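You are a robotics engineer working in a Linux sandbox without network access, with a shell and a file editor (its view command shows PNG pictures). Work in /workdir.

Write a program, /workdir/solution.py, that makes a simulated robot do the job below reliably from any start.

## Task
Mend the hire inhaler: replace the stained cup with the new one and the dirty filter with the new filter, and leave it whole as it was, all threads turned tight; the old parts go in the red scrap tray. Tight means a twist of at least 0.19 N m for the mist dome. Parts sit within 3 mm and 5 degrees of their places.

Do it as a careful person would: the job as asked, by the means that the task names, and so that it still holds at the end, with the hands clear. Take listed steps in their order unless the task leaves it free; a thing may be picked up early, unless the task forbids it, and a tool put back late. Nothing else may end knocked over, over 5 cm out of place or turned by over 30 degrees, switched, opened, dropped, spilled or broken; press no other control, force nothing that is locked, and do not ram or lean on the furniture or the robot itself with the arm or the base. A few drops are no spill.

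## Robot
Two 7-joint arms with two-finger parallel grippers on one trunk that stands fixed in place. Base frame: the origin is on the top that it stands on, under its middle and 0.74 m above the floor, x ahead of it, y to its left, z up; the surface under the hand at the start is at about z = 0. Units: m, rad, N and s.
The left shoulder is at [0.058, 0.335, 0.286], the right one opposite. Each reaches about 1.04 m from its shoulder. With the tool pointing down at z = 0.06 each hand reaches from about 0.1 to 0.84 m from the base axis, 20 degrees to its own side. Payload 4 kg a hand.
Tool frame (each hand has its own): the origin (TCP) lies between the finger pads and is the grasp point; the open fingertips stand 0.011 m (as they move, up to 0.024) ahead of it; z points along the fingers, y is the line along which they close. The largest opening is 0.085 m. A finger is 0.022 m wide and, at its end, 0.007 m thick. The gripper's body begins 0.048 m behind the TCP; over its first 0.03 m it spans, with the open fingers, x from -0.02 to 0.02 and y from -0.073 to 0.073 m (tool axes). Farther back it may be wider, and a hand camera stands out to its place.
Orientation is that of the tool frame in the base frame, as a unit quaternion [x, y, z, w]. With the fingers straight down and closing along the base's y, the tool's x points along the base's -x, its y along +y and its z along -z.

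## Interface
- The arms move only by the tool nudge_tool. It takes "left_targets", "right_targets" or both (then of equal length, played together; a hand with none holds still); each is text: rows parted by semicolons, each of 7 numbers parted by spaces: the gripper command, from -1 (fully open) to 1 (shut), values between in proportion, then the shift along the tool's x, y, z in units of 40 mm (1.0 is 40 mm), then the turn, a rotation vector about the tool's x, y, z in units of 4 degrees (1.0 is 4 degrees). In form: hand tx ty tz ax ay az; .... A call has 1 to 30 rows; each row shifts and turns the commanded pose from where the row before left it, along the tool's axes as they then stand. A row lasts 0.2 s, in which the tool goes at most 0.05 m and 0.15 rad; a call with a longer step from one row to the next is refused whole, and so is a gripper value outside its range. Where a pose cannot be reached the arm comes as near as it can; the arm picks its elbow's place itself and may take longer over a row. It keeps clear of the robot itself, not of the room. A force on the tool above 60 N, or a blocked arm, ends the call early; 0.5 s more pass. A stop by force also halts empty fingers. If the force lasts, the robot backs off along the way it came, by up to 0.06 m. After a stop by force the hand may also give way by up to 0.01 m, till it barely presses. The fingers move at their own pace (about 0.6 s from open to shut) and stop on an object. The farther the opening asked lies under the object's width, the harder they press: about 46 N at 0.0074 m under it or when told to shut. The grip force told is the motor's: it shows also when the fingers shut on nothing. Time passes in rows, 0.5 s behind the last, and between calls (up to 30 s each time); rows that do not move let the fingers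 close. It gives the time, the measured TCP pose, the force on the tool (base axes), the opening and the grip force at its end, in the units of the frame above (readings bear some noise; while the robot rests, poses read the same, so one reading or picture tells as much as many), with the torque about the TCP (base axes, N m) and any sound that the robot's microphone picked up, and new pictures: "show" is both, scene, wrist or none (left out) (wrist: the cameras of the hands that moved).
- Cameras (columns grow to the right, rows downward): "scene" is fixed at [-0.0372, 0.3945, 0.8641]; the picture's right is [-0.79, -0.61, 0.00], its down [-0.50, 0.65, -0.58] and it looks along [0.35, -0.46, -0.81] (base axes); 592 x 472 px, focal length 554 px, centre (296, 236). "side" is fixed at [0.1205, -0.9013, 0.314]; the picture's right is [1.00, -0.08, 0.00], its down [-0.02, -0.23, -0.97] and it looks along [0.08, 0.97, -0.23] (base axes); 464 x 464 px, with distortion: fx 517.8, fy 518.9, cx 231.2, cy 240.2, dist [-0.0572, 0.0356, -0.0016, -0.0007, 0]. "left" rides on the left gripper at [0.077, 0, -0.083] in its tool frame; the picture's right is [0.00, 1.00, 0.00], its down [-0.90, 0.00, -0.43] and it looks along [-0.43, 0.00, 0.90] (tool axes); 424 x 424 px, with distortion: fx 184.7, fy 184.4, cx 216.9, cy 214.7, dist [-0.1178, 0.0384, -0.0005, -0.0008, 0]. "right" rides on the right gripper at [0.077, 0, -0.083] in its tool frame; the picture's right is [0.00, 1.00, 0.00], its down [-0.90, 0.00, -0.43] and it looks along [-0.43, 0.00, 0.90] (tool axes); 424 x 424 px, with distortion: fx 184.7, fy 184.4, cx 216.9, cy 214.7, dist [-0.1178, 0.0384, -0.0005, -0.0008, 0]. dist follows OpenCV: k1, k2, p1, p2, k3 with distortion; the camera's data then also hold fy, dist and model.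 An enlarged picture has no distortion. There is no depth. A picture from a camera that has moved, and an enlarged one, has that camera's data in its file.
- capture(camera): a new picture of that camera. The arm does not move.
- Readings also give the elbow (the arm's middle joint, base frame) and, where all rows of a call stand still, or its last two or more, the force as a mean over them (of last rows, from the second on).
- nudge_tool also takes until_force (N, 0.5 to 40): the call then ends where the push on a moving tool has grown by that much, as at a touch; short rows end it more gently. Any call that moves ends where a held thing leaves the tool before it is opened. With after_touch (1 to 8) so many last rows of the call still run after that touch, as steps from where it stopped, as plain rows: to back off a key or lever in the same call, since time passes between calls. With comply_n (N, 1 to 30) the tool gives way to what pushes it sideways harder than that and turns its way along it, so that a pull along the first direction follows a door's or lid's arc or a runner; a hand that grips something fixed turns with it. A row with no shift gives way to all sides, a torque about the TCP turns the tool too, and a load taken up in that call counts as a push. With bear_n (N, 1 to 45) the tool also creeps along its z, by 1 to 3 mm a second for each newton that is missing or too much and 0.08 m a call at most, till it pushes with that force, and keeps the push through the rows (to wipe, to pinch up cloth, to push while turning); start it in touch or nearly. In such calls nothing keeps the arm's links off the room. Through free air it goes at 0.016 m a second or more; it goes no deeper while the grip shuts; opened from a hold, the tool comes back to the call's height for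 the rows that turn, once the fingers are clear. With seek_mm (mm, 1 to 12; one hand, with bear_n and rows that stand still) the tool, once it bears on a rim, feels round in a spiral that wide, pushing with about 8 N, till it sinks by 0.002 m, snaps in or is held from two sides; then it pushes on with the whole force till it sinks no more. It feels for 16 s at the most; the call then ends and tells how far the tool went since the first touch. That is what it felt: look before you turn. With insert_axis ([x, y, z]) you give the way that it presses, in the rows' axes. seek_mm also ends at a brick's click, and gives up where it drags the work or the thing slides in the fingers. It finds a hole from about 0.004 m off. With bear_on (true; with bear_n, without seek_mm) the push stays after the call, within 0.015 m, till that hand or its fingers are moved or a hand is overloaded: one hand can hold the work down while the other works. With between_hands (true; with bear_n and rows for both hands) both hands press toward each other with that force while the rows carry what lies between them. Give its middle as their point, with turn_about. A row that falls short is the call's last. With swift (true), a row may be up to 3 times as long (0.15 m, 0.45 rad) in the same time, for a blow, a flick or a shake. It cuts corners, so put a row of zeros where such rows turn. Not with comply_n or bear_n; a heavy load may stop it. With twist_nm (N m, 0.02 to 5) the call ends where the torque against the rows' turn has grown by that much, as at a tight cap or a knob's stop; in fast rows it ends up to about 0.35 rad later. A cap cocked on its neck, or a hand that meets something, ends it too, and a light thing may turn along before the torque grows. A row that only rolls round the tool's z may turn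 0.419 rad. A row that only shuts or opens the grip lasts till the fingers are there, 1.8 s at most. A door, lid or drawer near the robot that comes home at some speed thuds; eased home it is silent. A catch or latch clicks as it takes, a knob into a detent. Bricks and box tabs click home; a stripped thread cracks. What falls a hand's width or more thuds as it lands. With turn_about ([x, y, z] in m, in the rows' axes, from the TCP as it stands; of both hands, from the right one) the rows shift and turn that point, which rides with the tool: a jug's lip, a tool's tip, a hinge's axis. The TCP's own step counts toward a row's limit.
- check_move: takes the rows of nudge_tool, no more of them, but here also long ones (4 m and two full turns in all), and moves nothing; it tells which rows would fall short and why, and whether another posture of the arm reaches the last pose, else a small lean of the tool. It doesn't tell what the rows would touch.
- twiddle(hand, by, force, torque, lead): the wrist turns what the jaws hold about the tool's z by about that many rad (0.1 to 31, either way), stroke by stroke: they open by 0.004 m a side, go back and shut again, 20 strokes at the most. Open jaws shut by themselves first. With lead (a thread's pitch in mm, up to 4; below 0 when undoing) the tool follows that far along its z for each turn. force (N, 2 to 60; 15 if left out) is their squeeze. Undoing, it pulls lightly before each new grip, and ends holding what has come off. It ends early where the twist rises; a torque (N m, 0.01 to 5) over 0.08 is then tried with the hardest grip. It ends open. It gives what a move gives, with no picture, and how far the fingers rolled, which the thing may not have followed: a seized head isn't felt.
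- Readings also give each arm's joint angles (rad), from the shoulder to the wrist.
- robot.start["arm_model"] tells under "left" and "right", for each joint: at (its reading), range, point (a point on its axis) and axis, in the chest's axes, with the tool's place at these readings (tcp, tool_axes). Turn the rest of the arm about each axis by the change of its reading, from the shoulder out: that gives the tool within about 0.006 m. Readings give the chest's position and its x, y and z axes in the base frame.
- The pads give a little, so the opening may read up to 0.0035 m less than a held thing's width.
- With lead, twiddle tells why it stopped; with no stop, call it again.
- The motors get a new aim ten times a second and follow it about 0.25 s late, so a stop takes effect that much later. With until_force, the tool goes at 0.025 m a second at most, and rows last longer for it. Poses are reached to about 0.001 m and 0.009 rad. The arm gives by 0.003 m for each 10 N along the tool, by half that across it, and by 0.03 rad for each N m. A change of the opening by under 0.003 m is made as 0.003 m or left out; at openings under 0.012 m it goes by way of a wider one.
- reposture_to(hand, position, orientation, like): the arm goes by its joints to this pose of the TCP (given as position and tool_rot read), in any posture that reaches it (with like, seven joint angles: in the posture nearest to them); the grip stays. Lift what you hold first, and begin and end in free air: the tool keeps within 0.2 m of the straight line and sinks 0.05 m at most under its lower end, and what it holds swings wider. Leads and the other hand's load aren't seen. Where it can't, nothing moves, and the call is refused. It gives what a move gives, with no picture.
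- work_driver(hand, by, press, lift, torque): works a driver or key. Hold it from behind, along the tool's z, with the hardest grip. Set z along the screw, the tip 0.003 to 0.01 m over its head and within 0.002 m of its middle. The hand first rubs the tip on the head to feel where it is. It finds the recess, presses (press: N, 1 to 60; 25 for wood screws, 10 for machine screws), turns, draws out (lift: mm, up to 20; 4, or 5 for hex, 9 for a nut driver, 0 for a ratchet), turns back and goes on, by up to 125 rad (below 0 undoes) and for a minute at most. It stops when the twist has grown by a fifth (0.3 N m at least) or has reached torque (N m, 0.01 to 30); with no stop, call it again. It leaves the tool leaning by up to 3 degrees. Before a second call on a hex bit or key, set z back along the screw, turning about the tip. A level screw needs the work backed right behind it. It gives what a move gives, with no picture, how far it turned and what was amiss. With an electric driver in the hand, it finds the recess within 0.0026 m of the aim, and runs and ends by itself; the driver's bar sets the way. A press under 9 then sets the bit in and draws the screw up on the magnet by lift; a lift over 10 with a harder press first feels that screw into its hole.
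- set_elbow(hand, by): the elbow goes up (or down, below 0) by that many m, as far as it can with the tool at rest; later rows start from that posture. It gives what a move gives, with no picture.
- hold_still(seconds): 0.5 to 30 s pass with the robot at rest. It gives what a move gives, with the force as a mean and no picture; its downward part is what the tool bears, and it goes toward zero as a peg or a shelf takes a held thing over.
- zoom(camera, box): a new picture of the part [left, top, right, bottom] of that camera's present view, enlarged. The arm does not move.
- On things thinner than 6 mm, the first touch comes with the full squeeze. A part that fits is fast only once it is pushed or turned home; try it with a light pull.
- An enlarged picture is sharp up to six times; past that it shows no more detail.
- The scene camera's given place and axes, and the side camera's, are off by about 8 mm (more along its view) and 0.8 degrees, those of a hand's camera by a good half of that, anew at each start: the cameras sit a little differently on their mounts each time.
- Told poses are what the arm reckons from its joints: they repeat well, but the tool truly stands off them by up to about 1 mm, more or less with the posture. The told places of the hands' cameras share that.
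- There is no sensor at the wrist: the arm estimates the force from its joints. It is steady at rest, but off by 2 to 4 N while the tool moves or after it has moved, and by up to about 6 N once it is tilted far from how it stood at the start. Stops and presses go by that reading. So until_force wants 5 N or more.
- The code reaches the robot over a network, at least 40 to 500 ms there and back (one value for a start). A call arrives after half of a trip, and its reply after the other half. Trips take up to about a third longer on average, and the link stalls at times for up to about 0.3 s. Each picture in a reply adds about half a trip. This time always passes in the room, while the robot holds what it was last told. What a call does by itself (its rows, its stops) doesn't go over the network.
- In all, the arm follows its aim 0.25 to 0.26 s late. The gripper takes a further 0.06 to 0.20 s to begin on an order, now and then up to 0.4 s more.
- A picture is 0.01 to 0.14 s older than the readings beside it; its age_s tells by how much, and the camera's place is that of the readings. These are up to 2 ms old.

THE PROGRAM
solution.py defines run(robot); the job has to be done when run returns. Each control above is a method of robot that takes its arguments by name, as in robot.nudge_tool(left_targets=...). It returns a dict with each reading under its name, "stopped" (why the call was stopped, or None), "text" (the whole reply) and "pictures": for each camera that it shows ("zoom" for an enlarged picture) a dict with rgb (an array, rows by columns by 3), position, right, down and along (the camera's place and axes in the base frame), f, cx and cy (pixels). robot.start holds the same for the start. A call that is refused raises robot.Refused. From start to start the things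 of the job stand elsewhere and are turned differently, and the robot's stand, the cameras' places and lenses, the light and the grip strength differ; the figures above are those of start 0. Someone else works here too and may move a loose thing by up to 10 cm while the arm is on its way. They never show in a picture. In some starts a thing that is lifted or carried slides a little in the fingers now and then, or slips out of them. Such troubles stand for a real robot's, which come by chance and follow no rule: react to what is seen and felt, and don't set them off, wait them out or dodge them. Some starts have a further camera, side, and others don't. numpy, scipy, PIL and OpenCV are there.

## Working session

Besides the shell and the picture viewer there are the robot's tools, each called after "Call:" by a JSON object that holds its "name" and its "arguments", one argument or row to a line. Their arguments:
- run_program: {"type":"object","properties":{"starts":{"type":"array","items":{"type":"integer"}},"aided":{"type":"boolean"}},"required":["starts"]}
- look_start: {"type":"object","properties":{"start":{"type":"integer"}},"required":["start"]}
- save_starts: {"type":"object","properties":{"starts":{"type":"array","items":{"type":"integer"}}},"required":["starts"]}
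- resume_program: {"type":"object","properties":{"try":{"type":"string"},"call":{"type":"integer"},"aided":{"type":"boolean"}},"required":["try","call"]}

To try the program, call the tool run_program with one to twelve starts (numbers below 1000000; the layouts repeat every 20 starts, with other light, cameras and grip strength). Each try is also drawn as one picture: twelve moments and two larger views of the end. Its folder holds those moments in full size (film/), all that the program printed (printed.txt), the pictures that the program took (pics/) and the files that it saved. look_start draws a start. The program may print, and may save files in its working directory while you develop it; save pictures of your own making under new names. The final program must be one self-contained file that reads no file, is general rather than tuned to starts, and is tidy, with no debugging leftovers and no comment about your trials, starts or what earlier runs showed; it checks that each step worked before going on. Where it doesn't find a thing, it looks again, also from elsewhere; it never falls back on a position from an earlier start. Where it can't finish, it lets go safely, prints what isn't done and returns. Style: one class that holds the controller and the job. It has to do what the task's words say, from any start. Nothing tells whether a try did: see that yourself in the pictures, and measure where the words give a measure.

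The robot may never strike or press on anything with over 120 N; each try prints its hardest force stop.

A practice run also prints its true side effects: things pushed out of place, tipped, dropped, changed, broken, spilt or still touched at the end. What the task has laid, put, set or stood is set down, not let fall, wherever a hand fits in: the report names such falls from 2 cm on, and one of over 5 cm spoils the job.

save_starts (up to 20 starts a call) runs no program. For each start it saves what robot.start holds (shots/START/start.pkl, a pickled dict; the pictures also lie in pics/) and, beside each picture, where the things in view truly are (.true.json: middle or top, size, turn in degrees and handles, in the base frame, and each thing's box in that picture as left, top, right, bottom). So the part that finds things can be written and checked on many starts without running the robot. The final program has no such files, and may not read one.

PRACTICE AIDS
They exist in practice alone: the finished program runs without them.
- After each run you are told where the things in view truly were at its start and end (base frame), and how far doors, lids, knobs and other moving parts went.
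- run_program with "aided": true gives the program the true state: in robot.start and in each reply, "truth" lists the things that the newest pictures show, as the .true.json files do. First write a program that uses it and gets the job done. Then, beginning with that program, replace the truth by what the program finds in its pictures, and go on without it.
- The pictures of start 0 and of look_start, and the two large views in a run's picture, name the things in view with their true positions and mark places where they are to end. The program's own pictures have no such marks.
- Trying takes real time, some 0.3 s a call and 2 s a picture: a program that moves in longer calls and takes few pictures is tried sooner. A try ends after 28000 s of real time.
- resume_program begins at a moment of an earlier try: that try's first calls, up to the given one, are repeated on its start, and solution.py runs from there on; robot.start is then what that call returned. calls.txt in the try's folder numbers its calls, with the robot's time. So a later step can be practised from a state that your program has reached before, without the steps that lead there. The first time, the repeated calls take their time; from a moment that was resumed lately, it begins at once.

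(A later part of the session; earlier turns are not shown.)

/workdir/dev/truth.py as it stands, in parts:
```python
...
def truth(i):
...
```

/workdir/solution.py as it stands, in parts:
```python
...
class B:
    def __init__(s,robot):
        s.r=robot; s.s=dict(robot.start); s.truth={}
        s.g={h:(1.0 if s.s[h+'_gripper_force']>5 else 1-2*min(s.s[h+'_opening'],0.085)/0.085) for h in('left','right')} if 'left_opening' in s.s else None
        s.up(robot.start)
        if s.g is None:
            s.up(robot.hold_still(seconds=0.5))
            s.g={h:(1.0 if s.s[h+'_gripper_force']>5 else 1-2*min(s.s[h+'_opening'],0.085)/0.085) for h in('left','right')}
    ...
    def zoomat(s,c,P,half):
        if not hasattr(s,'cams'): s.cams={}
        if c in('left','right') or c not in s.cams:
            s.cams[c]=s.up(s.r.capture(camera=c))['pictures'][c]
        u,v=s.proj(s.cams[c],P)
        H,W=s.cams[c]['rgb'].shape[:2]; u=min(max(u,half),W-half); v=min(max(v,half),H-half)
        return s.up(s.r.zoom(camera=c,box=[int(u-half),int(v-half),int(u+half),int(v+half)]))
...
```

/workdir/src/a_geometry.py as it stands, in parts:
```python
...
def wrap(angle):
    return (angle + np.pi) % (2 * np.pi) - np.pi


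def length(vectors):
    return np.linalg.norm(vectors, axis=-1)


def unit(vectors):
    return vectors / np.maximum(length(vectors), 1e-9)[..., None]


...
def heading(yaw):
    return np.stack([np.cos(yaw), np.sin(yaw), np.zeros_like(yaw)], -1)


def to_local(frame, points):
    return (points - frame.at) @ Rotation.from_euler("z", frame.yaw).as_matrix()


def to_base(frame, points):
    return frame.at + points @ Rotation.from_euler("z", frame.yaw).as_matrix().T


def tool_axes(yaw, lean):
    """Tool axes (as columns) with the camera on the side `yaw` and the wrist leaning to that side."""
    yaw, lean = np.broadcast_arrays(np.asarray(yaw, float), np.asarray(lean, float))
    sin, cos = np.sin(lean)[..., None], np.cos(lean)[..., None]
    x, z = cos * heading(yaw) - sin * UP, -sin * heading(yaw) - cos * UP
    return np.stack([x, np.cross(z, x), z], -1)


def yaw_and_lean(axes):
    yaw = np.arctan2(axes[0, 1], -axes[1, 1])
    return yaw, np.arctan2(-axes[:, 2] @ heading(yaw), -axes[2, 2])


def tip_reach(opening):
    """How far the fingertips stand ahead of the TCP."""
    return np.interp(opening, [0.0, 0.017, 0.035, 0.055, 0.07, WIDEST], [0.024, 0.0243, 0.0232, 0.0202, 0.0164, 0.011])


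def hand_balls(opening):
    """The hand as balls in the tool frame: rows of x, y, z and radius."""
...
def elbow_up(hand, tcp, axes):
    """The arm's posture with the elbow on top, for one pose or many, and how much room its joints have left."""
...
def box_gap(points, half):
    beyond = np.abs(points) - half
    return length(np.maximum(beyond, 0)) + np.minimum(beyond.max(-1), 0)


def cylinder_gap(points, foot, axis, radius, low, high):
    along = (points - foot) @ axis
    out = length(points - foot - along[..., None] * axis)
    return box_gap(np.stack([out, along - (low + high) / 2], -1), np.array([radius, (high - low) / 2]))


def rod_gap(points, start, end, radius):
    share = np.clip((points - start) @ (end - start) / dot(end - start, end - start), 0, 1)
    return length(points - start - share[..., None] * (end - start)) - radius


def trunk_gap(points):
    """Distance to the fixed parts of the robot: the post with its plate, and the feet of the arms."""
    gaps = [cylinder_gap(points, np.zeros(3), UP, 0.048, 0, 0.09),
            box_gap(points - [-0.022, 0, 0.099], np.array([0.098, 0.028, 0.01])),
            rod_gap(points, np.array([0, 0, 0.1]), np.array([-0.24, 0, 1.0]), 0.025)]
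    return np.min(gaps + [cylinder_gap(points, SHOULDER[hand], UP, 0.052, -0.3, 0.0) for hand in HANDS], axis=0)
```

```bash
cd /workdir; cat > src/b_parts.py <<'E'


DOME, CAP, OLD_CUP, NEW_CUP, OLD_FILTER, NEW_FILTER = (
    "mist dome", "filter cap", "stained cup", "new cup", "dirty filter", "new filter")
CUP_BUILD = dict(radius=0.018, height=0.038, solids=[(0.018, 0, 0.038)], tips=0.0245, shut=0.031, seat=WELL_AT + 0.052 * UP, mouth=NECK_TOP)
FILTER_BUILD = dict(radius=0.0085, height=0.028, solids=[(0.0085, 0, 0.028)], tips=0.014, shut=0.0135, seat=SOCKET_AT + 0.052 * UP, mouth=SOCKET_TOP)
BUILD = {
    DOME: Record(radius=0.0285, height=0.084, solids=[(0.0285, 0, 0.044), (0.0145, 0.044, 0.084)], tips=0.020, shut=0.0, seat=WELL_AT + 0.062 * UP, mouth=0.09),
    CAP: Record(radius=0.017, height=0.031, solids=[(0.017, 0, 0.031)], tips=0.005, shut=0.0, seat=SOCKET_AT + 0.055 * UP, mouth=0.08),
    OLD_CUP: Record(**CUP_BUILD), NEW_CUP: Record(**CUP_BUILD),
    OLD_FILTER: Record(**FILTER_BUILD), NEW_FILTER: Record(**FILTER_BUILD),
}
E
cat > src/c_motion.py <<'E'


class InhalerMender:
    """Drives the two arms and does the repair."""

    def __init__(self, robot):
        self.robot = robot
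        self.readings = dict(robot.start)
        self.asked = {hand: WIDEST for hand in HANDS}
        self.held = {hand: None for hand in HANDS}
        self.parts = {}
        self.inhaler = self.tray = self.leaflet = None

    # ---- Talking to the robot ----

    def call(self, control, **arguments):
        reply = getattr(self.robot, control)(**arguments)
        self.readings.update(reply)
        return reply

    def tcp(self, hand):
        return np.array(self.readings[hand + "_position"])

    def axes(self, hand):
        return Rotation.from_quat(self.readings[hand + "_tool_rot"]).as_matrix()

    def opening(self, hand):
        return self.readings[hand + "_opening"]

    def force(self, hand):
        return np.array(self.readings[hand + "_ft_force"])

    def rows(self, hand, tcps, axes):
        """The rows that lead from the present pose through the given poses."""
        grip = np.clip(1 - 2 * self.asked[hand] / WIDEST, -1, 1)
        rows, last_tcp, last_axes = [], self.tcp(hand), self.axes(hand)
        for tcp, turned in zip(tcps, axes):
            shift = (tcp - last_tcp) @ last_axes / 0.04
            turn = Rotation.from_matrix(last_axes.T @ turned).as_rotvec(degrees=True) / 4
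            rows.append(" ".join(f"{value:.5f}" for value in (grip, *shift, *turn)))
            last_tcp, last_axes = tcp, turned
        return rows

    def straight_rows(self, hand, tcp, axes=None, step=0.02):
        start, start_axes = self.tcp(hand), self.axes(hand)
        turn = np.zeros(3) if axes is None else Rotation.from_matrix(start_axes.T @ axes).as_rotvec()
        count = int(max(length(tcp - start) / step, length(turn) / 0.12)) + 1
        shares = np.arange(1, count + 1)[:, None] / count
        return self.rows(hand, start + shares * (tcp - start), start_axes @ Rotation.from_rotvec(shares * turn).as_matrix())

    def play(self, hand, rows, **options):
        """Runs rows, and tells whether they all ran."""
        for first in range(0, len(rows), 30):
            reply = self.call("nudge_tool", **{hand + "_targets": ";".join(rows[first:first + 30])}, **options)
            if reply["stopped"] or "out of reach" in reply["text"]:
                return False
        return True

    def in_reach(self, hand, rows):
        return "fall short" not in self.call("check_move", **{hand + "_targets": ";".join(rows)})["text"]

    def move(self, hand, tcp, axes=None, step=0.02, **options):
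        return self.play(hand, self.straight_rows(hand, tcp, axes, step), **options)

    def shift(self, hand, by, step=0.02, **options):
        return self.move(hand, self.tcp(hand) + by, None, step, **options)

    def settle(self, hand, tcp, axes, within=0.0004, tries=4):
        """Works off what a move in free air has left over."""
        for _ in range(tries):
            askew = Rotation.from_matrix(self.axes(hand).T @ axes).magnitude()
            if length(self.tcp(hand) - tcp) < within and askew < 0.008:
                break
            self.move(hand, tcp, axes)

    def set_jaws(self, hand, opening):
        self.asked[hand] = opening
        self.shift(hand, np.zeros(3))

    # ---- Keeping clear ----

    def gap(self, hand, points, ignore=()):
        """Distance from points to the nearest thing that this hand could meet."""
        gaps = [trunk_gap(points) - 0.004]
        if "table" not in ignore:
            gaps.append(points[..., 2] + 0.003)
        if self.inhaler and "inhaler" not in ignore:
            local = to_local(self.inhaler, points)
            gaps += [box_gap(local - BODY_HALF[2] * UP, BODY_HALF - 0.004) - 0.004]
            if "seat" not in ignore:
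                gaps += [cylinder_gap(local, WELL_AT, UP, 0.029, 0, NECK_TOP), cylinder_gap(local, SOCKET_AT, UP, 0.017, 0, SOCKET_TOP)]
        if self.tray:
            local = to_local(self.tray, points) - TRAY_HALF[2] * UP
            gaps.append(np.maximum(box_gap(local, TRAY_HALF), -box_gap(local[..., :2], TRAY_HALF[:2] - 0.006)))
        if self.leaflet:
            side, back, up = np.moveaxis(to_local(self.leaflet, points), -1, 0)
            before = up * np.sin(LEAFLET_LEAN) - back * np.cos(LEAFLET_LEAN)
            profile = np.max([before, up - LEAFLET_LENGTH * np.cos(LEAFLET_LEAN), back - LEAFLET_DEPTH], axis=0)
            beside = abs(side) - LEAFLET_HALF_WIDTH
            gaps.append(np.where(beside > 0, np.hypot(beside, np.maximum(profile, 0)), np.maximum(profile, beside)) - 0.004)
        for name, part in self.parts.items():
            if name not in ignore:
                gaps += [cylinder_gap(points, part.foot, part.axis, *solid) for solid in BUILD[name].solids]
        if "other arm" not in ignore:
            other = OTHER[hand]
            tcp, axes, elbow = self.tcp(other), self.axes(other), np.array(self.readings[other + "_elbow"])
            wrist = tcp - WRIST_TO_TCP * axes[:, 2]
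            gaps += [rod_gap(points, SHOULDER[other], elbow, 0.075), rod_gap(points, elbow, wrist, 0.07),
                     rod_gap(points, wrist, tcp - 0.07 * axes[:, 2], 0.105)]
        return np.min(gaps, axis=0)

    def clearance(self, hand, tcps, axes, opening, load=None, ignore=()):
        """The free space round the hand, its load and the forearm, for each of some poses."""
        balls = hand_balls(opening)
        if load:
            balls = np.vstack([balls, load_balls(load)])
        points = tcps[:, None] + np.einsum("nij,bj->nbi", axes, balls[:, :3])
        arm = elbow_up(hand, tcps, axes)
        forearm = arm.wrist[:, None] + np.array([0.25, 0.5, 0.75, 1.0])[:, None] * (arm.elbow - arm.wrist)[:, None]
        radii = np.append(balls[:, 3], [0.055] * 4)
        return (self.gap(hand, np.concatenate([points, forearm], 1), ignore) - radii).min(1)

    def route(self, hand, tcp, axes, rise, swing, haste):
        """Poses along an arc round the shoulder: `rise` lifts it, `swing` widens it, `haste` times the wrist's turn."""
        ends = []
        for end_tcp, end_axes in ((self.tcp(hand), self.axes(hand)), (tcp, axes)):
            arm, (yaw, lean) = elbow_up(hand, end_tcp, end_axes), yaw_and_lean(end_axes)
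            ends.append(np.array([length((arm.wrist - SHOULDER[hand])[:2]), arm.bearing, wrap(yaw - arm.bearing), lean, end_tcp[2]]))
        first, last = ends
        top = max(first[4], last[4]) + rise
        shares = np.concatenate([np.zeros(5), np.linspace(0, 1, 41), np.ones(5)])
        heights = np.concatenate([np.linspace(first[4], top, 6)[:-1], np.full(41, top), np.linspace(top, last[4], 6)[1:]])
        out, bearing = (first[:2] + shares[:, None] * (last - first)[:2]).T
        roll, lean = (first[2:4] + (shares + haste * shares * (1 - shares))[:, None] * (last - first)[2:4]).T
        turned = tool_axes(bearing + roll, lean)
        above = heights + WRIST_TO_TCP * np.cos(lean) - SHOULDER[hand][2]
        out = np.clip(out + swing * np.sin(np.pi * shares), np.sqrt(np.maximum(0.252 ** 2 - above ** 2, 0.01)),
                      np.sqrt(0.726 ** 2 - above ** 2))
        tcps = SHOULDER[hand] + out[:, None] * heading(bearing) + above[:, None] * UP + WRIST_TO_TCP * turned[..., 2]
        tcps[0], turned[0], tcps[-1], turned[-1] = self.tcp(hand), self.axes(hand), tcp, axes
        return tcps, turned

    def clear_routes(self, hand, tcp, axes):
        """Routes that touch nothing: the low and roomy ones first, then the narrow ones."""
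        narrow = []
        for rise in (0.0, 0.02, 0.045, 0.08, 0.12, 0.17, 0.24):
            for swing, haste in ((0, 0), (0, 1), (0, -1), (0.07, 0), (-0.07, 0), (0.15, 0), (-0.15, 0)):
                tcps, turned = self.route(hand, tcp, axes, rise, swing, haste)
                free = self.clearance(hand, tcps, turned, max(self.opening(hand), self.asked[hand]), self.held[hand])
                wanted = np.min([free[0] - 0.002 + 0.1 * length(tcps - tcps[0]), np.full(len(free), 0.018),
                                 free[-1] - 0.002 + 0.1 * length(tcps - tcp)], axis=0)
                if (free >= wanted).all():
                    yield tcps, turned
                elif free.min() > min(0.005, free[0] - 0.002, free[-1] - 0.002):
                    narrow.append(((wanted - free).max(), tcps, turned))
        for _, tcps, turned in sorted(narrow, key=lambda entry: entry[0]):
            yield tcps, turned

    def travel(self, hand, tcp, axes):
        """Takes the hand to a pose by a clear route, and tells whether it got there."""
        for _, (tcps, turned) in zip(range(8), self.clear_routes(hand, tcp, axes)):
            if self.in_reach(hand, self.rows(hand, *paced(tcps, turned, 30))):
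                if not self.play(hand, self.rows(hand, *paced(tcps, turned))):
                    return False
                self.settle(hand, tcp, axes, within=0.003, tries=1)
                return True
        return False
E
cat >> src/b_parts.py <<'E'


def rim(axis, count):
    """Unit vectors all round an axis."""
    first = unit(np.cross(axis, [1.0, 0, 0] if abs(axis[0]) < 0.8 else [0, 1.0, 0]))
    angles = np.linspace(0, 2 * np.pi, count, endpoint=False)[:, None]
    return np.cos(angles) * first + np.sin(angles) * np.cross(axis, first)


def load_balls(load):
    """Points on a held part, as balls without a radius."""
    points = [load.foot + height * load.axis + radius * rim(load.axis, 10)
              for radius, *heights in BUILD[load.name].solids for height in heights]
    return np.pad(np.vstack(points + [load.foot]), ((0, 0), (0, 1)))


def paced(tcps, axes, most=None):
    """Spaces the poses of a route anew, one for each row, with an easy start and end."""
    turns = Rotation.from_matrix(axes)
    steps = turns[:-1].inv() * turns[1:]
    clock = np.append(0, np.cumsum(np.maximum(length(np.diff(tcps, axis=0)) / 0.03, steps.magnitude() / 0.13) + 1e-6))
    ease = min(1.0, clock[-1] / 2)
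    clock = clock + np.minimum(clock, ease) + np.maximum(clock - clock[-1] + ease, 0)
    count = min(int(clock[-1]) + 1, most or np.inf)
    places = np.interp(np.linspace(0, clock[-1], count + 1)[1:], clock, np.arange(len(clock)))
    before = np.minimum(places.astype(int), len(clock) - 2)
    shares = (places - before)[:, None]
    return (tcps[before] + shares * (tcps[before + 1] - tcps[before]),
            (turns[before] * Rotation.from_rotvec(shares * steps[before].as_rotvec())).as_matrix())
E
cat > dev/aid.py <<'E'

np.set_printoptions(precision=4,suppress=True,linewidth=200)
import time
class Aided(InhalerMender):
    def __init__(s,robot):
        super().__init__(robot); s.truth={}; s.take(robot.start); s.tag=''; s.t0=time.time()
    def take(s,r):
        for t in r.get('truth') or []: s.truth[t['name']]=t
    def call(s,control,**a):
        r=super().call(control,**a); s.take(r)
        h=a.get('hand') or ('left' if 'left_targets' in a else 'right' if 'right_targets' in a else None)
        extra=[l for l in r['text'].split('\n') if not l.startswith(('t:','left_','right_','chest')) and 'joints allow' not in l]
        if control=='check_move':
            if 'fall short' in r['text']: print('   check',extra)
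        elif h or control=='hold_still':
            for h in ([h] if h and not getattr(s,'both',0) else HANDS):
                y,l=np.degrees(yaw_and_lean(s.axes(h)))
                o={k:v for k,v in a.items() if not k.endswith('targets') and k not in('hand','position','orientation','like')}
                print(f" {control[:4]} t={r['t']:.1f} {h[0]} p={s.tcp(h)} y={y:.1f} l={l:.1f} F={r[h+'_ft_force']} T={r[h+'_torque']} o={s.opening(h)} gf={r[h+'_gripper_force']} q={np.round(r[h+'_joint angles'],1).tolist()} {o or ''} {extra or ''}")
        return r
    def tr(s,*names):
        for n in names:
            t=s.truth.get(n); print('   truth',n,t and (t['centre'],t['yaw'],t['tilt'],t['foot_top_z'],t['size']))
    def world(s):
        T=s.truth
        fr=lambda n: Record(at=np.array([*T[n]['centre'][:2],0.]),yaw=np.radians(T[n]['yaw']))
        s.inhaler,s.tray,s.leaflet=fr('hire inhaler'),fr('scrap tray'),fr('leaflet')
        s.leaflet.at=to_base(s.leaflet,np.array([0,-0.0965,0]))
        for n in BUILD:
            if n in T and not any(l and l.name==n for l in s.held.values()): s.parts[n]=Record(foot=np.array([*T[n]['centre'][:2],T[n]['foot_top_z'][0]]),axis=UP)
    def zoomat(s,c,P,half):
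        cam=s.call('capture',camera=c)['pictures'][c] if c in HANDS else s.fixed[c]
        d=np.array(P)-cam['position']; z=d@cam['along']
        u,v=cam['cx']+cam['f']*(d@cam['right'])/z, cam['cy']+cam['f']*(d@cam['down'])/z
        H,W=cam['rgb'].shape[:2]; u=min(max(u,half),W-half); v=min(max(v,half),H-half)
        return s.call('zoom',camera=c,box=[int(u-half),int(v-half),int(u+half),int(v+half)])
    def home(s,h):
        b=np.float64(SIDE[h]*0.45); return SHOULDER[h]*[1,1,0]+0.4*heading(b)+0.34*UP, tool_axes(b,0)
    def unfold(s,h):
        p,R=s.home(h)
        s.move(h,np.array([*s.tcp(h)[:2],0.38]),step=0.04)
        s.call('reposture_to',hand=h,position=(p+0.04*UP).tolist(),orientation=Rotation.from_matrix(R).as_quat().tolist(),like=elbow_up(h,p,R).joints.tolist())
E
cat > dev/exp.py <<'E'
YAWS=np.radians(np.arange(-180,180,10.)); LEANS=np.radians(np.arange(-40,41,5.))
def grasp_tcp(name,foot,axes,lean):
    b=BUILD[name]; tip=tip_reach(2*b.radius)
    return foot+(b.tips+0.009*abs(np.sin(lean))+0.007*np.cos(lean))[...,None]*UP-(tip-0.007)*axes[...,2]
def costs(s,h,name,foot,ignore,hover=0.04):
    Y,L=np.meshgrid(YAWS,LEANS); y,l=Y.ravel(),L.ravel(); R=tool_axes(y,l); p=grasp_tcp(name,foot,R,l)
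    o=2*BUILD[name].radius+0.014
    c=np.minimum(s.clearance(h,p,R,o,None,ignore),s.clearance(h,p+hover*UP,R,o,None,ignore))
    a=elbow_up(h,p,R); room=np.minimum(a.room,elbow_up(h,p+hover*UP,R).room)
    cost=np.maximum(0.02-c,0)*100+np.maximum(0.3-room,0)*3+abs(l)*2+0.05*abs(a.joints[:,6])
    cost[(c<0.002)|(room<0)]=np.inf
    return cost.reshape(Y.shape)
def plan(s,name,a,b,ia,ib):
    best=None
    for h in HANDS:
        ca,cb=costs(s,h,name,a,(name,'other arm',*ia)),costs(s,h,name,b,(name,'other arm',*ib))
        t=ca.min(1)+cb.min(1); k=t.argmin()
        if best is None or t[k]<best[0]: best=(t[k],h,LEANS[k],YAWS[ca[k].argmin()],YAWS[cb[k].argmin()])
    print('PLAN',name,best)
    s.travel(OTHER[best[1]],*s.home(OTHER[best[1]]))
    return best[1:]
def spot(s,h,name):
    g=np.stack(np.meshgrid(np.arange(0.1,0.5,0.02),np.arange(-0.25,0.3,0.02),[0.02]),-1).reshape(-1,3)
    gap=s.gap(h,g,('table','other arm',name)); b=np.arctan2(g[:,1]-SHOULDER[h][1],g[:,0]-0.06)
    room=elbow_up(h,g,tool_axes(b,0*b)).room
    c=length(g-s.tcp(h))+10*np.maximum(0.085-gap,0)+np.maximum(0.25-room,0)*2
    return g[c.argmin()]*[1,1,0]
def must(x):
    if not x: raise RuntimeError('failed')
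def down_on(s,h,name,foot,yaw,l,hover=0.04):
    R=tool_axes(yaw,l); p=grasp_tcp(name,foot,R,np.float64(l))
    must(s.travel(h,p+hover*UP,R)); s.settle(h,p+hover*UP,R); return p,R
def hold(s,h,name):
    part=s.parts.pop(name); s.held[h]=Record(name=name,foot=(part.foot-s.tcp(h))@s.axes(h),axis=part.axis@s.axes(h))
def pick(s,h,name,yaw,l,lift=0.04):
    s.asked[h]=2*BUILD[name].radius+0.014
    p,R=down_on(s,h,name,s.parts[name].foot,yaw,l,0.075 if name==DOME else 0.04)
    s.zoomat(h,s.parts[name].foot+0.02*UP,60); s.tr(name); s.world()
    p,R=down_on(s,h,name,s.parts[name].foot,yaw,l,0.075 if name==DOME else 0.04)
    s.move(h,p,R,0.015); s.settle(h,p,R); s.set_jaws(h,BUILD[name].shut); hold(s,h,name)
    if lift: s.shift(h,lift*UP,0.008)
def put(s,h,name,foot,yaw,l,hover=0.04,release=True):
    p,R=down_on(s,h,name,foot,yaw,l,hover)
    s.zoomat(h,foot+0.035*UP,70); s.tr(name)
    s.move(h,p-0.001*UP,R,0.004,until_force=6)
    if release: let(s,h,name,foot)
def let(s,h,name,foot):
    s.set_jaws(h,2*BUILD[name].radius+0.014); s.held[h]=None; s.shift(h,(0.075 if name==DOME else 0.04)*UP)
    s.zoomat(h,foot+0.02*UP,60); s.tr(name,'hire inhaler'); s.world()
def run(robot):
    s=Aided(robot); s.world(); s.fixed=robot.start['pictures']
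    for h in HANDS: s.unfold(h)
    W=s.parts[DOME].foot
    h,l,ya,yb=plan(s,DOME,W,W,('seat',OLD_CUP),('seat',OLD_CUP))
    pick(s,h,DOME,ya,0,0)
    s.call('twiddle',hand=h,by=-14,force=30,lead=-3,torque=0.6)
    if s.readings[h+'_gripper_force']<5: s.call('twiddle',hand=h,by=-14,force=30,lead=-3)
    s.shift(h,0.035*UP,0.008)
    S=spot(s,h,DOME); c=costs(s,h,DOME,S,())[8]
    put(s,h,DOME,S,YAWS[c.argmin()],0,0.02)
    T=to_base(s.tray,np.array([-0.025,0,TRAY_FLOOR]))
    h,l,ya,yb=plan(s,OLD_CUP,s.parts[OLD_CUP].foot,T,('seat',),())
    pick(s,h,OLD_CUP,ya,l); put(s,h,OLD_CUP,T,yb,l)
    s.travel(h,*s.home(h))
    print('REAL',time.time()-s.t0)
    # two hands
    yaw=s.inhaler.yaw
    pick(s,'right',CAP,yaw+0.0 if abs(wrap(yaw-elbow_up('right',s.parts[CAP].foot,tool_axes(yaw,0.2)).bearing))<2.7 else yaw+0.5,np.radians(10),0)
    R=tool_axes(yaw+np.pi-0.35,np.radians(25)); tip=to_base(s.inhaler,np.array([0.018,0.005,BODY_TOP+0.005])); p=tip-0.024*R[:,2]
    print(elbow_up('left',p,R))
    s.asked['left']=0
    away=to_base(s.inhaler,np.array([-0.06,0,0.06]))-s.inhaler.at
    must(s.travel('left',p+away,R))
    s.both=1
    s.move('left',p+0.02*UP,R)
    s.move('left',p-0.005*UP,R,0.003,until_force=6)
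    s.play('left',s.straight_rows('left',s.tcp('left'))*5,bear_n=30,bear_on=True,insert_axis=(-UP@s.axes('left')).tolist())
    s.zoomat('side',tip+0.06*UP,90); s.tr('hire inhaler')
    for k in range(16):
        s.shift('right',0.001*UP)
    s.shift('right',0.025*UP,0.005)
    s.zoomat('side',tip+0.02*UP,40); s.tr('hire inhaler',CAP,OLD_FILTER)
    s.shift('left',0.03*UP); s.shift('left',away); s.both=0
    print(s.truth.keys()); print('REAL',time.time()-s.t0)
E
cat src/*.py dev/aid.py dev/exp.py > solution.py
```

```text
(no output)
```

Call:
{"name": "run_program", "arguments": {
  "starts": [7,1,16],
  "aided": true
}}

```text
start 7: the program crashed; ended at 94 s after 35 calls; force stops 0; side effects: hi dome is still touched; picture: runs/010_start7/film.png
truly, at the start (base frame, m): new cup middle [0.322, 0.211, 0.019], turned 177.0 degrees; new filter middle [0.219, 0.026, 0.014], turned -50.0 degrees; mist dome middle [0.314, 0.074, 0.09], turned -75.0 degrees; mouthpiece middle [0.314, 0.074, 0.126], turned -75.0 degrees; filter cap middle [0.341, -0.028, 0.071], turned -75.0 degrees; stained cup middle [0.314, 0.074, 0.071], turned -75.0 degrees; red scrap tray top [0.37, -0.248, 0.004], turned -98.0 degrees; scrap tray middle [0.37, -0.248, 0.014], turned -98.0 degrees; wash bottle middle [0.697, -0.338, 0.105], turned -100.0 degrees; leaflet middle [0.55, 0.07, 0.133], turned -71.0 degrees; sea salt spray box middle [0.49, 0.503, 0.075], turned -79.0 degrees; sea salt spray box middle [0.463, 0.584, 0.075], turned -72.0 degrees; hire inhaler middle [0.32, 0.029, 0.037], turned -75.0 degrees
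truly, at the end (base frame, m): new cup middle [0.322, 0.211, 0.019], turned 177.0 degrees; new filter middle [0.219, 0.026, 0.014], turned -50.0 degrees; mist dome middle [0.313, 0.073, 0.135], turned 135.0 degrees; mouthpiece middle [0.313, 0.073, 0.171], turned 135.0 degrees; filter cap middle [0.341, -0.028, 0.071], turned -75.0 degrees; stained cup middle [0.314, 0.074, 0.071], turned -75.0 degrees; red scrap tray top [0.37, -0.248, 0.004], turned -98.0 degrees; hire inhaler middle [0.32, 0.029, 0.037], turned -75.0 degrees; leaflet middle [0.55, 0.07, 0.133], turned -71.0 degrees; sea salt spray box middle [0.49, 0.503, 0.075], turned -79.0 degrees; sea salt spray box middle [0.463, 0.584, 0.075], turned -72.0 degrees; scrap tray middle [0.37, -0.248, 0.014], turned -98.0 degrees
25, 26, 30 (row 6: joint 6, 7 at its end (1 is at the shoulder); short by 0.001 m and 0.07 rad; another posture of the arm reaches the last pose)']
   check ['right hand would fall short: row 8, 9, 10, 11, 12, 13, 14, 15, 16, 17, 18, 19, 20, 21, 22, 23, 24, 25, 26, 29 (row 8: joint 6, 7 at its end (1 is at the shoulder); short by 0.007 m and 0.122 rad; another posture of the arm reaches the last pose)']
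   check ['right hand would fall short: row 6, 7, 8, 9, 10, 11, 12, 13, 14, 15, 16, 17, 18, 19, 20, 21, 22, 23, 24, 25, 26 (row 6: joint 6, 7 at its end (1 is at the shoulder); short by 0.01 m and 0.122 rad; another posture of the arm reaches the last pose)']
   check ['right hand would fall short: row 8, 9, 10, 11, 12, 13, 14, 15, 16, 17, 18, 19, 20, 21, 22, 23, 24, 25, 26, 30 (row 8: joint 6, 7 at its end (1 is at the shoulder); short by 0.009 m and 0.105 rad; another posture of the arm reaches the last pose)']
   check ['right hand would fall short: row 5, 6, 7, 8, 9, 10, 11, 12, 13, 14, 15, 16, 17, 18, 19, 20, 21, 22, 23, 24, 25, 26 (row 5: joint 6, 7 at its end (1 is at the shoulder); short by 0.012 m and 0.087 rad; another posture of the arm reaches the last pose)']
   check ['right hand would fall short: row 10, 11, 12, 13, 14, 15, 16, 17, 18, 19, 20, 21, 22, 23, 24, 25, 26 (row 10: joint 6, 7 at its end (1 is at the shoulder); short by 0.003 m and 0.035 rad; another posture of the arm reaches the last pose)']
   check ['right hand would fall short: row 7, 8, 9, 10, 11, 12, 13, 14, 15, 16, 17, 18, 19, 20, 21, 22, 23, 24, 25, 30 (row 7: joint 6, 7 at its end (1 is at the shoulder); short by 0.005 m and 0.105 rad; another posture of the arm reaches the last pose)']
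Traceback (most recent call last):
  File "solution.py", line 449, in run
    put(s,h,DOME,S,YAWS[c.argmin()],0,0.02)
    ~~~^^^^^^^^^^^^^^^^^^^^^^^^^^^^^^^^^^^^
  File "solution.py", line 432, in put
    p,R=down_on(s,h,name,foot,yaw,l,hover)
        ~~~~~~~^^^^^^^^^^^^^^^^^^^^^^^^^^^
  File "solution.py", line 421, in down_on
    must(s.travel(h,p+hover*UP,R)); s.settle(h,p+hover*UP,R); return p,R
    ~~~~^^^^^^^^^^^^^^^^^^^^^^^^^^
  File "solution.py", line 418, in must
    if not x: raise RuntimeError('failed')
              ^^^^^^^^^^^^^^^^^^^^^^^^^^^^
RuntimeError: failed

start 1: the program crashed; ended at 85 s after 34 calls; force stops 0; side effects: hi dome is still touched; picture: runs/010_start1/film.png
truly, at the start (base frame, m): new cup middle [0.159, 0.318, 0.019], turned 54.0 degrees; new filter middle [0.35, 0.206, 0.014], turned -47.0 degrees; mist dome middle [0.331, 0.111, 0.09], turned -90.0 degrees; mouthpiece middle [0.331, 0.111, 0.126], turned -90.0 degrees; filter cap middle [0.331, 0.006, 0.071], turned -90.0 degrees; stained cup middle [0.331, 0.111, 0.071], turned -90.0 degrees; red scrap tray top [0.225, -0.201, 0.004], turned -58.0 degrees; leaflet middle [0.561, 0.208, 0.133], turned -92.0 degrees; hire inhaler middle [0.326, 0.066, 0.037], turned -90.0 degrees; sea salt spray box middle [0.611, 0.482, 0.075], turned -94.0 degrees; scrap tray middle [0.225, -0.201, 0.014], turned -58.0 degrees; sea salt spray box middle [0.604, 0.567, 0.075], turned -87.0 degrees
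truly, at the end (base frame, m): new cup middle [0.159, 0.318, 0.019], turned 54.0 degrees; new filter middle [0.35, 0.206, 0.014], turned -47.0 degrees; mist dome middle [0.33, 0.111, 0.135], turned 141.0 degrees; mouthpiece middle [0.33, 0.111, 0.171], turned 141.0 degrees; filter cap middle [0.331, 0.006, 0.071], turned -90.0 degrees; stained cup middle [0.331, 0.111, 0.071], turned -90.0 degrees; red scrap tray top [0.225, -0.201, 0.004], turned -58.0 degrees; hire inhaler middle [0.326, 0.066, 0.037], turned -90.0 degrees; leaflet middle [0.561, 0.208, 0.133], turned -92.0 degrees; wash bottle middle [0.597, -0.384, 0.105], turned -115.0 degrees; scrap tray middle [0.225, -0.201, 0.014], turned -58.0 degrees; box of nitrile gloves middle [0.588, -0.708, 0.033], turned -86.0 degrees
other posture of the arm reaches the last pose)']
   check ['left hand would fall short: row 6, 7, 8, 9, 10, 11, 12, 13, 14, 15, 16, 17, 18, 19 (row 6: joint 6, 7 at its end (1 is at the shoulder); short by 0.004 m and 0.087 rad; another posture of the arm reaches the last pose)']
   check ['left hand would fall short: row 7, 8, 9, 10, 11, 12, 13, 14, 15, 16, 17, 18, 19, 20, 21, 22 (row 7: joint 6, 7 at its end (1 is at the shoulder); short by 0.01 m and 0.122 rad; another posture of the arm reaches the last pose)']
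   check ['left hand would fall short: row 5, 6, 7, 8, 9, 10, 11, 12, 13, 14, 15, 16, 17, 18, 19, 20 (row 5: joint 6, 7 at its end (1 is at the shoulder); short by 0.009 m and 0.07 rad; another posture of the arm reaches the last pose)']
   check ['left hand would fall short: row 7, 8, 9, 10, 11, 12, 13, 14, 15, 16, 17, 18, 19, 20 (row 7: joint 6, 7 at its end (1 is at the shoulder); short by 0.007 m and 0.07 rad; another posture of the arm reaches the last pose)']
   check ['left hand would fall short: row 5, 6, 7, 8, 9, 10, 11, 12, 13, 14, 15, 16, 17, 18, 19, 20 (row 5: joint 6, 7 at its end (1 is at the shoulder); short by 0.024 m and 0.122 rad; another posture of the arm reaches the last pose)']
   check ["left hand would fall short: row 8, 9, 10, 11, 12, 13, 14, 15, 16, 17, 18, 19, 20, 22, 23, 24 (row 8: the arm would meet the robot's body; short by 0.01 m and 0.07 rad; another posture of the arm reaches the last pose)"]
   check ['left hand would fall short: row 7, 8, 9, 10, 11, 12, 13, 14, 15, 16, 17, 18, 19, 20, 21 (row 7: joint 6, 7 at its end (1 is at the shoulder); short by 0.012 m and 0.14 rad; another posture of the arm reaches the last pose)']
Traceback (most recent call last):
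  File "solution.py", line 449, in run
    put(s,h,DOME,S,YAWS[c.argmin()],0,0.02)
    ~~~^^^^^^^^^^^^^^^^^^^^^^^^^^^^^^^^^^^^
  File "solution.py", line 432, in put
    p,R=down_on(s,h,name,foot,yaw,l,hover)
        ~~~~~~~^^^^^^^^^^^^^^^^^^^^^^^^^^^
  File "solution.py", line 421, in down_on
    must(s.travel(h,p+hover*UP,R)); s.settle(h,p+hover*UP,R); return p,R
    ~~~~^^^^^^^^^^^^^^^^^^^^^^^^^^
  File "solution.py", line 418, in must
    if not x: raise RuntimeError('failed')
              ^^^^^^^^^^^^^^^^^^^^^^^^^^^^
RuntimeError: failed

start 16: the program crashed; ended at 82 s after 33 calls; force stops 0; side effects: hi dome is still touched; picture: runs/010_start16/film.png
truly, at the start (base frame, m): new cup middle [0.304, 0.248, 0.019], turned -126.0 degrees; new filter middle [0.236, 0.146, 0.014], turned 84.0 degrees; mist dome middle [0.401, -0.059, 0.09], turned -83.0 degrees; mouthpiece middle [0.401, -0.059, 0.126], turned -83.0 degrees; filter cap middle [0.415, -0.163, 0.071], turned -83.0 degrees; stained cup middle [0.401, -0.059, 0.071], turned -83.0 degrees; red scrap tray top [0.285, -0.321, 0.004], turned -81.0 degrees; hire inhaler middle [0.402, -0.104, 0.037], turned -83.0 degrees; leaflet middle [0.604, 0.036, 0.133], turned -76.0 degrees; scrap tray middle [0.285, -0.321, 0.014], turned -81.0 degrees
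truly, at the end (base frame, m): new cup middle [0.304, 0.248, 0.019], turned -126.0 degrees; new filter middle [0.236, 0.146, 0.014], turned 84.0 degrees; mist dome middle [0.402, -0.058, 0.134], turned 117.0 degrees; mouthpiece middle [0.402, -0.058, 0.17], turned 117.0 degrees; filter cap middle [0.415, -0.163, 0.071], turned -83.0 degrees; stained cup middle [0.401, -0.059, 0.071], turned -83.0 degrees; red scrap tray top [0.285, -0.321, 0.004], turned -81.0 degrees; hire inhaler middle [0.402, -0.104, 0.037], turned -83.0 degrees; leaflet middle [0.604, 0.036, 0.133], turned -76.0 degrees; scrap tray middle [0.285, -0.321, 0.014], turned -81.0 degrees; wash bottle middle [0.728, -0.516, 0.105], turned -108.0 degrees
, 16, 17, 18, 19, 20, 21, 22, 23, 24, 25, 26, 30 (row 7: joint 6, 7 at its end (1 is at the shoulder); short by 0.0 m and 0.052 rad; another posture of the arm reaches the last pose)']
   check ['left hand would fall short: row 9, 10, 11, 12, 13, 14, 15, 16, 17, 18, 19, 20, 21, 22, 23, 24, 25, 26, 29 (row 9: joint 6, 7 at its end (1 is at the shoulder); short by 0.001 m and 0.07 rad; another posture of the arm reaches the last pose)']
   check ['left hand would fall short: row 7, 8, 9, 10, 11, 12, 13, 14, 15, 16, 17, 18, 19, 20, 21, 22, 23, 24, 25, 26 (row 7: joint 6, 7 at its end (1 is at the shoulder); short by 0.006 m and 0.14 rad; another posture of the arm reaches the last pose)']
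   check ['left hand would fall short: row 10, 11, 12, 13, 14, 15, 16, 17, 18, 19, 20, 21, 22, 23, 24, 25, 26, 30 (row 10: joint 6, 7 at its end (1 is at the shoulder); short by 0.008 m and 0.122 rad; another posture of the arm reaches the last pose)']
   check ['left hand would fall short: row 6, 7, 8, 9, 10, 11, 12, 13, 14, 15, 16, 17, 18, 19, 20, 21, 22, 23, 24, 25, 26 (row 6: joint 6, 7 at its end (1 is at the shoulder); short by 0.013 m and 0.122 rad; another posture of the arm reaches the last pose)']
   check ['left hand would fall short: row 12, 13, 14, 15, 16, 17, 18, 19, 20, 21, 22, 23, 24, 25, 26 (row 12: joint 6, 7 at its end (1 is at the shoulder); short by 0.003 m and 0.07 rad; another posture of the arm reaches the last pose)']
   check ['left hand would fall short: row 8, 9, 10, 11, 12, 13, 14, 15, 16, 17, 18, 19, 20, 21, 22, 23, 24, 25 (row 8: joint 6, 7 at its end (1 is at the shoulder); short by 0.004 m and 0.087 rad; another posture of the arm reaches the last pose)']
Traceback (most recent call last):
  File "solution.py", line 449, in run
    put(s,h,DOME,S,YAWS[c.argmin()],0,0.02)
    ~~~^^^^^^^^^^^^^^^^^^^^^^^^^^^^^^^^^^^^
  File "solution.py", line 432, in put
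    p,R=down_on(s,h,name,foot,yaw,l,hover)
        ~~~~~~~^^^^^^^^^^^^^^^^^^^^^^^^^^^
  File "solution.py", line 421, in down_on
    must(s.travel(h,p+hover*UP,R)); s.settle(h,p+hover*UP,R); return p,R
    ~~~~^^^^^^^^^^^^^^^^^^^^^^^^^^
  File "solution.py", line 418, in must
    if not x: raise RuntimeError('failed')
              ^^^^^^^^^^^^^^^^^^^^^^^^^^^^
RuntimeError: failed
```

```bash
cd /workdir; grep -v check runs/010_start7/printed.txt | head -27 | cut -c1-300; grep twid runs/010_start1*/printed.txt | cut -c1-350
```

```text
 nudg t=1.3 l p=[0.4695 0.2716 0.3804] y=180.0 l=0.0 F=[0.2, 0.8, 0.4] T=[-0.12, 0.1, -0.07] o=0.0851 gf=0.1 q=[-0.6, 0.6, -1.5, 1.3, 0.6, 1.7, 2.4]  
 repo t=9.2 l p=[0.4204 0.504  0.3798] y=25.8 l=0.4 F=[-0.3, 0.2, 0.5] T=[-0.15, -0.02, -0.01] o=0.0851 gf=0.2 q=[-0.5, 0.2, -0.0, 1.4, 0.0, 1.6, 0.0]  
 nudg t=10.7 r p=[ 0.4933 -0.227   0.3798] y=-180.0 l=0.1 F=[0.9, 0.9, -0.4] T=[-0.09, 0.11, -0.02] o=0.0851 gf=0.1 q=[-0.4, 0.5, -1.1, 1.2, 0.4, 1.7, 2.5]  
 repo t=18.9 r p=[ 0.4203 -0.504   0.3796] y=-25.9 l=0.2 F=[0.6, 1.4, -0.2] T=[-0.11, 0.31, 0.21] o=0.0851 gf=0.1 q=[-0.5, 0.2, -0.0, 1.4, 0.0, 1.5, -0.0]  
PLAN mist dome (np.float64(0.0037666015440719763), 'right', np.float64(0.0), np.float64(1.0471975511965976), np.float64(1.0471975511965976))
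 nudg t=21.0 l p=[0.4204 0.5038 0.34  ] y=25.8 l=-0.1 F=[-0.3, -0.3, 0.4] T=[-0.09, -0.05, 0.08] o=0.0851 gf=0.0 q=[-0.5, 0.2, -0.0, 1.5, 0.0, 1.4, -0.0]  
 nudg t=28.2 r p=[0.3147 0.0736 0.1936] y=60.0 l=-0.2 F=[1.0, 0.8, 1.1] T=[-0.1, 0.32, 0.0] o=0.0713 gf=0.0 q=[0.7, 0.6, -0.5, 1.6, 0.3, 1.1, -0.2]  
 nudg t=29.2 r p=[0.3145 0.0739 0.177 ] y=60.0 l=-0.2 F=[0.6, -0.3, 1.6] T=[0.0, 0.4, 0.04] o=0.0713 gf=0.0 q=[0.7, 0.6, -0.5, 1.6, 0.3, 1.1, -0.2]  
 nudg t=30.3 r p=[0.314  0.0743 0.1769] y=60.0 l=-0.2 F=[-0.1, 0.0, 1.5] T=[-0.01, 0.27, 0.06] o=0.0713 gf=0.1 q=[0.7, 0.6, -0.5, 1.6, 0.3, 1.0, -0.2]  
   truth mist dome ([0.314, 0.074, 0.09], -75.0, 0, [0.062, 0.118], [0.057, 0.057, 0.056])
 nudg t=32.7 r p=[0.3148 0.0742 0.177 ] y=60.0 l=0.3 F=[0.1, 0.3, 0.1] T=[-0.06, 0.31, 0.1] o=0.0713 gf=0.0 q=[0.7, 0.6, -0.5, 1.6, 0.3, 1.1, -0.2]  
 nudg t=33.9 r p=[0.3138 0.0732 0.1763] y=60.0 l=-0.3 F=[0.0, 1.6, 0.8] T=[-0.16, 0.02, 0.13] o=0.0713 gf=0.1 q=[0.7, 0.6, -0.5, 1.6, 0.3, 1.0, -0.2]  
 nudg t=35.0 r p=[0.3138 0.0752 0.1761] y=60.0 l=0.1 F=[0.0, 0.3, 0.6] T=[-0.01, 0.12, 0.11] o=0.0713 gf=0.1 q=[0.7, 0.6, -0.5, 1.6, 0.3, 1.1, -0.2]  
 nudg t=36.0 r p=[0.3141 0.0733 0.177 ] y=60.0 l=0.1 F=[0.0, 1.1, 1.0] T=[-0.09, 0.14, 0.1] o=0.0713 gf=0.1 q=[0.7, 0.6, -0.5, 1.6, 0.3, 1.1, -0.2]  
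 nudg t=37.0 r p=[0.3142 0.0734 0.177 ] y=60.0 l=0.0 F=[-0.3, 0.6, 2.3] T=[-0.07, 0.12, 0.07] o=0.0713 gf=0.0 q=[0.7, 0.6, -0.5, 1.6, 0.3, 1.1, -0.2]  
 nudg t=38.1 r p=[0.3137 0.0751 0.1772] y=60.0 l=0.1 F=[0.7, 0.4, 1.3] T=[-0.04, 0.19, 0.07] o=0.0713 gf=0.0 q=[0.7, 0.6, -0.5, 1.6, 0.3, 1.1, -0.2]  
 nudg t=40.4 r p=[0.3144 0.0736 0.1008] y=60.0 l=-0.2 F=[0.5, 0.3, 1.5] T=[0.02, 0.11, 0.11] o=0.0713 gf=0.0 q=[0.7, 0.7, -0.5, 1.7, 0.4, 0.9, -0.3]  
 nudg t=41.5 r p=[0.313  0.074  0.1017] y=59.9 l=-0.2 F=[0.6, 0.2, 1.3] T=[0.07, 0.11, 0.03] o=0.0713 gf=0.1 q=[0.7, 0.7, -0.5, 1.7, 0.4, 0.9, -0.3]  
 nudg t=42.5 r p=[0.3148 0.0747 0.1017] y=59.8 l=0.3 F=[0.9, 0.3, 0.9] T=[0.09, 0.14, 0.08] o=0.0713 gf=0.0 q=[0.7, 0.7, -0.5, 1.7, 0.4, 0.9, -0.3]  
 nudg t=43.6 r p=[0.3135 0.0725 0.1012] y=60.5 l=-0.1 F=[1.3, 0.2, 1.0] T=[0.07, 0.21, 0.08] o=0.0713 gf=0.1 q=[0.7, 0.7, -0.5, 1.7, 0.4, 0.9, -0.3]  
 nudg t=44.6 r p=[0.3145 0.0743 0.1018] y=59.9 l=-0.2 F=[-0.1, -0.1, 1.4] T=[0.01, -0.03, -0.01] o=0.0713 gf=0.2 q=[0.7, 0.7, -0.5, 1.7, 0.4, 0.9, -0.3]  
 nudg t=46.6 r p=[0.3141 0.0746 0.1027] y=59.9 l=0.3 F=[0.4, 0.0, 1.7] T=[0.02, -0.01, -0.1] o=0.0557 gf=39.2 q=[0.7, 0.7, -0.5, 1.7, 0.4, 0.9, -0.3]  
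 twid t=89.0 r p=[0.3134 0.0746 0.1125] y=-90.2 l=0.2 F=[0.5, 0.4, -0.7] T=[-0.14, 0.2, 0.19] o=0.0557 gf=39.3 q=[0.4, 1.0, -1.2, 1.7, 1.0, 1.2, 2.9] {'by': -14, 'force': 30, 'lead': -3, 'torque': 0.6} ['fingers rolled: -9.948', 'strokes: 4', 'stopped: it has come off its thread and is still held']
 nudg t=90.9 r p=[0.313  0.0746 0.1484] y=-90.2 l=0.2 F=[0.2, -0.5, -1.8] T=[0.04, 0.14, 0.18] o=0.0557 gf=39.3 q=[0.4, 0.9, -1.2, 1.6, 0.9, 1.3, 2.9]  
Traceback (most recent call last):
runs/010_start1/printed.txt: twid t=82.1 l p=[0.3306 0.1106 0.1109] y=-170.2 l=0.1 F=[0.5, -0.4, -1.4] T=[0.06, 0.24, -0.16] o=0.0559 gf=38.1 q=[1.6, 0.8, 1.4, 2.1, -0.9, 1.1, -3.0] {'by': -14, 'force': 30, 'lead': -3, 'torque': 0.6} ['fingers rolled: -10.297', 'strokes: 4', 'stopped: it has come off its thread and is still held']
runs/010_start16/printed.txt: twid t=79.5 l p=[ 0.4013 -0.058   0.1125] y=149.5 l=0.3 F=[2.0, -1.0, 0.6] T=[0.14, 0.31, -0.07] o=0.0568 gf=45.6 q=[1.3, 0.8, 0.8, 1.6, -0.6, 1.1, -2.9] {'by': -14, 'force': 30, 'lead': -3, 'torque': 0.6} ['fingers rolled: -9.774', 'strokes: 4', 'stopped: it has come off its thread and is still held']
```

```bash
cd /workdir; cp dev/exp.py dev/exp_job.py; cat > dev/exp.py <<'E'
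def run(robot):
    s=Aided(robot); s.world(); h='right'
    s.unfold(h)
    R=tool_axes(0.,0.); s.travel(h,np.array([0.33,-0.12,0.15]),R)
    p0=s.tcp(h); acc=np.zeros(3)
    def st(d,n=1,g=-1,**k):
        nonlocal acc
        d=np.array(d,float); acc=acc+R@d*n
        r=robot.nudge_tool(right_targets=';'.join([f"{g} {d[0]/40} {d[1]/40} {d[2]/40} 0 0 0"]*n),**k); s.readings.update(r)
        print(d,n,g,k,'err mm',np.round((s.tcp(h)-p0)*1000-acc,2),'rot mrad',np.round(Rotation.from_matrix(R.T@s.axes(h)).as_rotvec()*1000),r[h+'_joint angles'],r[h+'_ft_force'],r[h+'_torque'])
    for k in range(3): st([0,0,0])
    for k in range(4): st([0.001,0,0])
    for k in range(14): st([0.1,0,0])
    for k in range(8): st([0,-0.3,0])
    for k in range(4): st([0,0,5]); st([0,0,-5])
    for k in range(8): st([0,0,1],until_force=6)
    for g in (0,0,-1,0.2): st([0,0,0],g=g)
    for k in range(3): st([0,0,0],5)
E
cat src/*.py dev/aid.py dev/exp.py > solution.py
```

```text
(no output)
```

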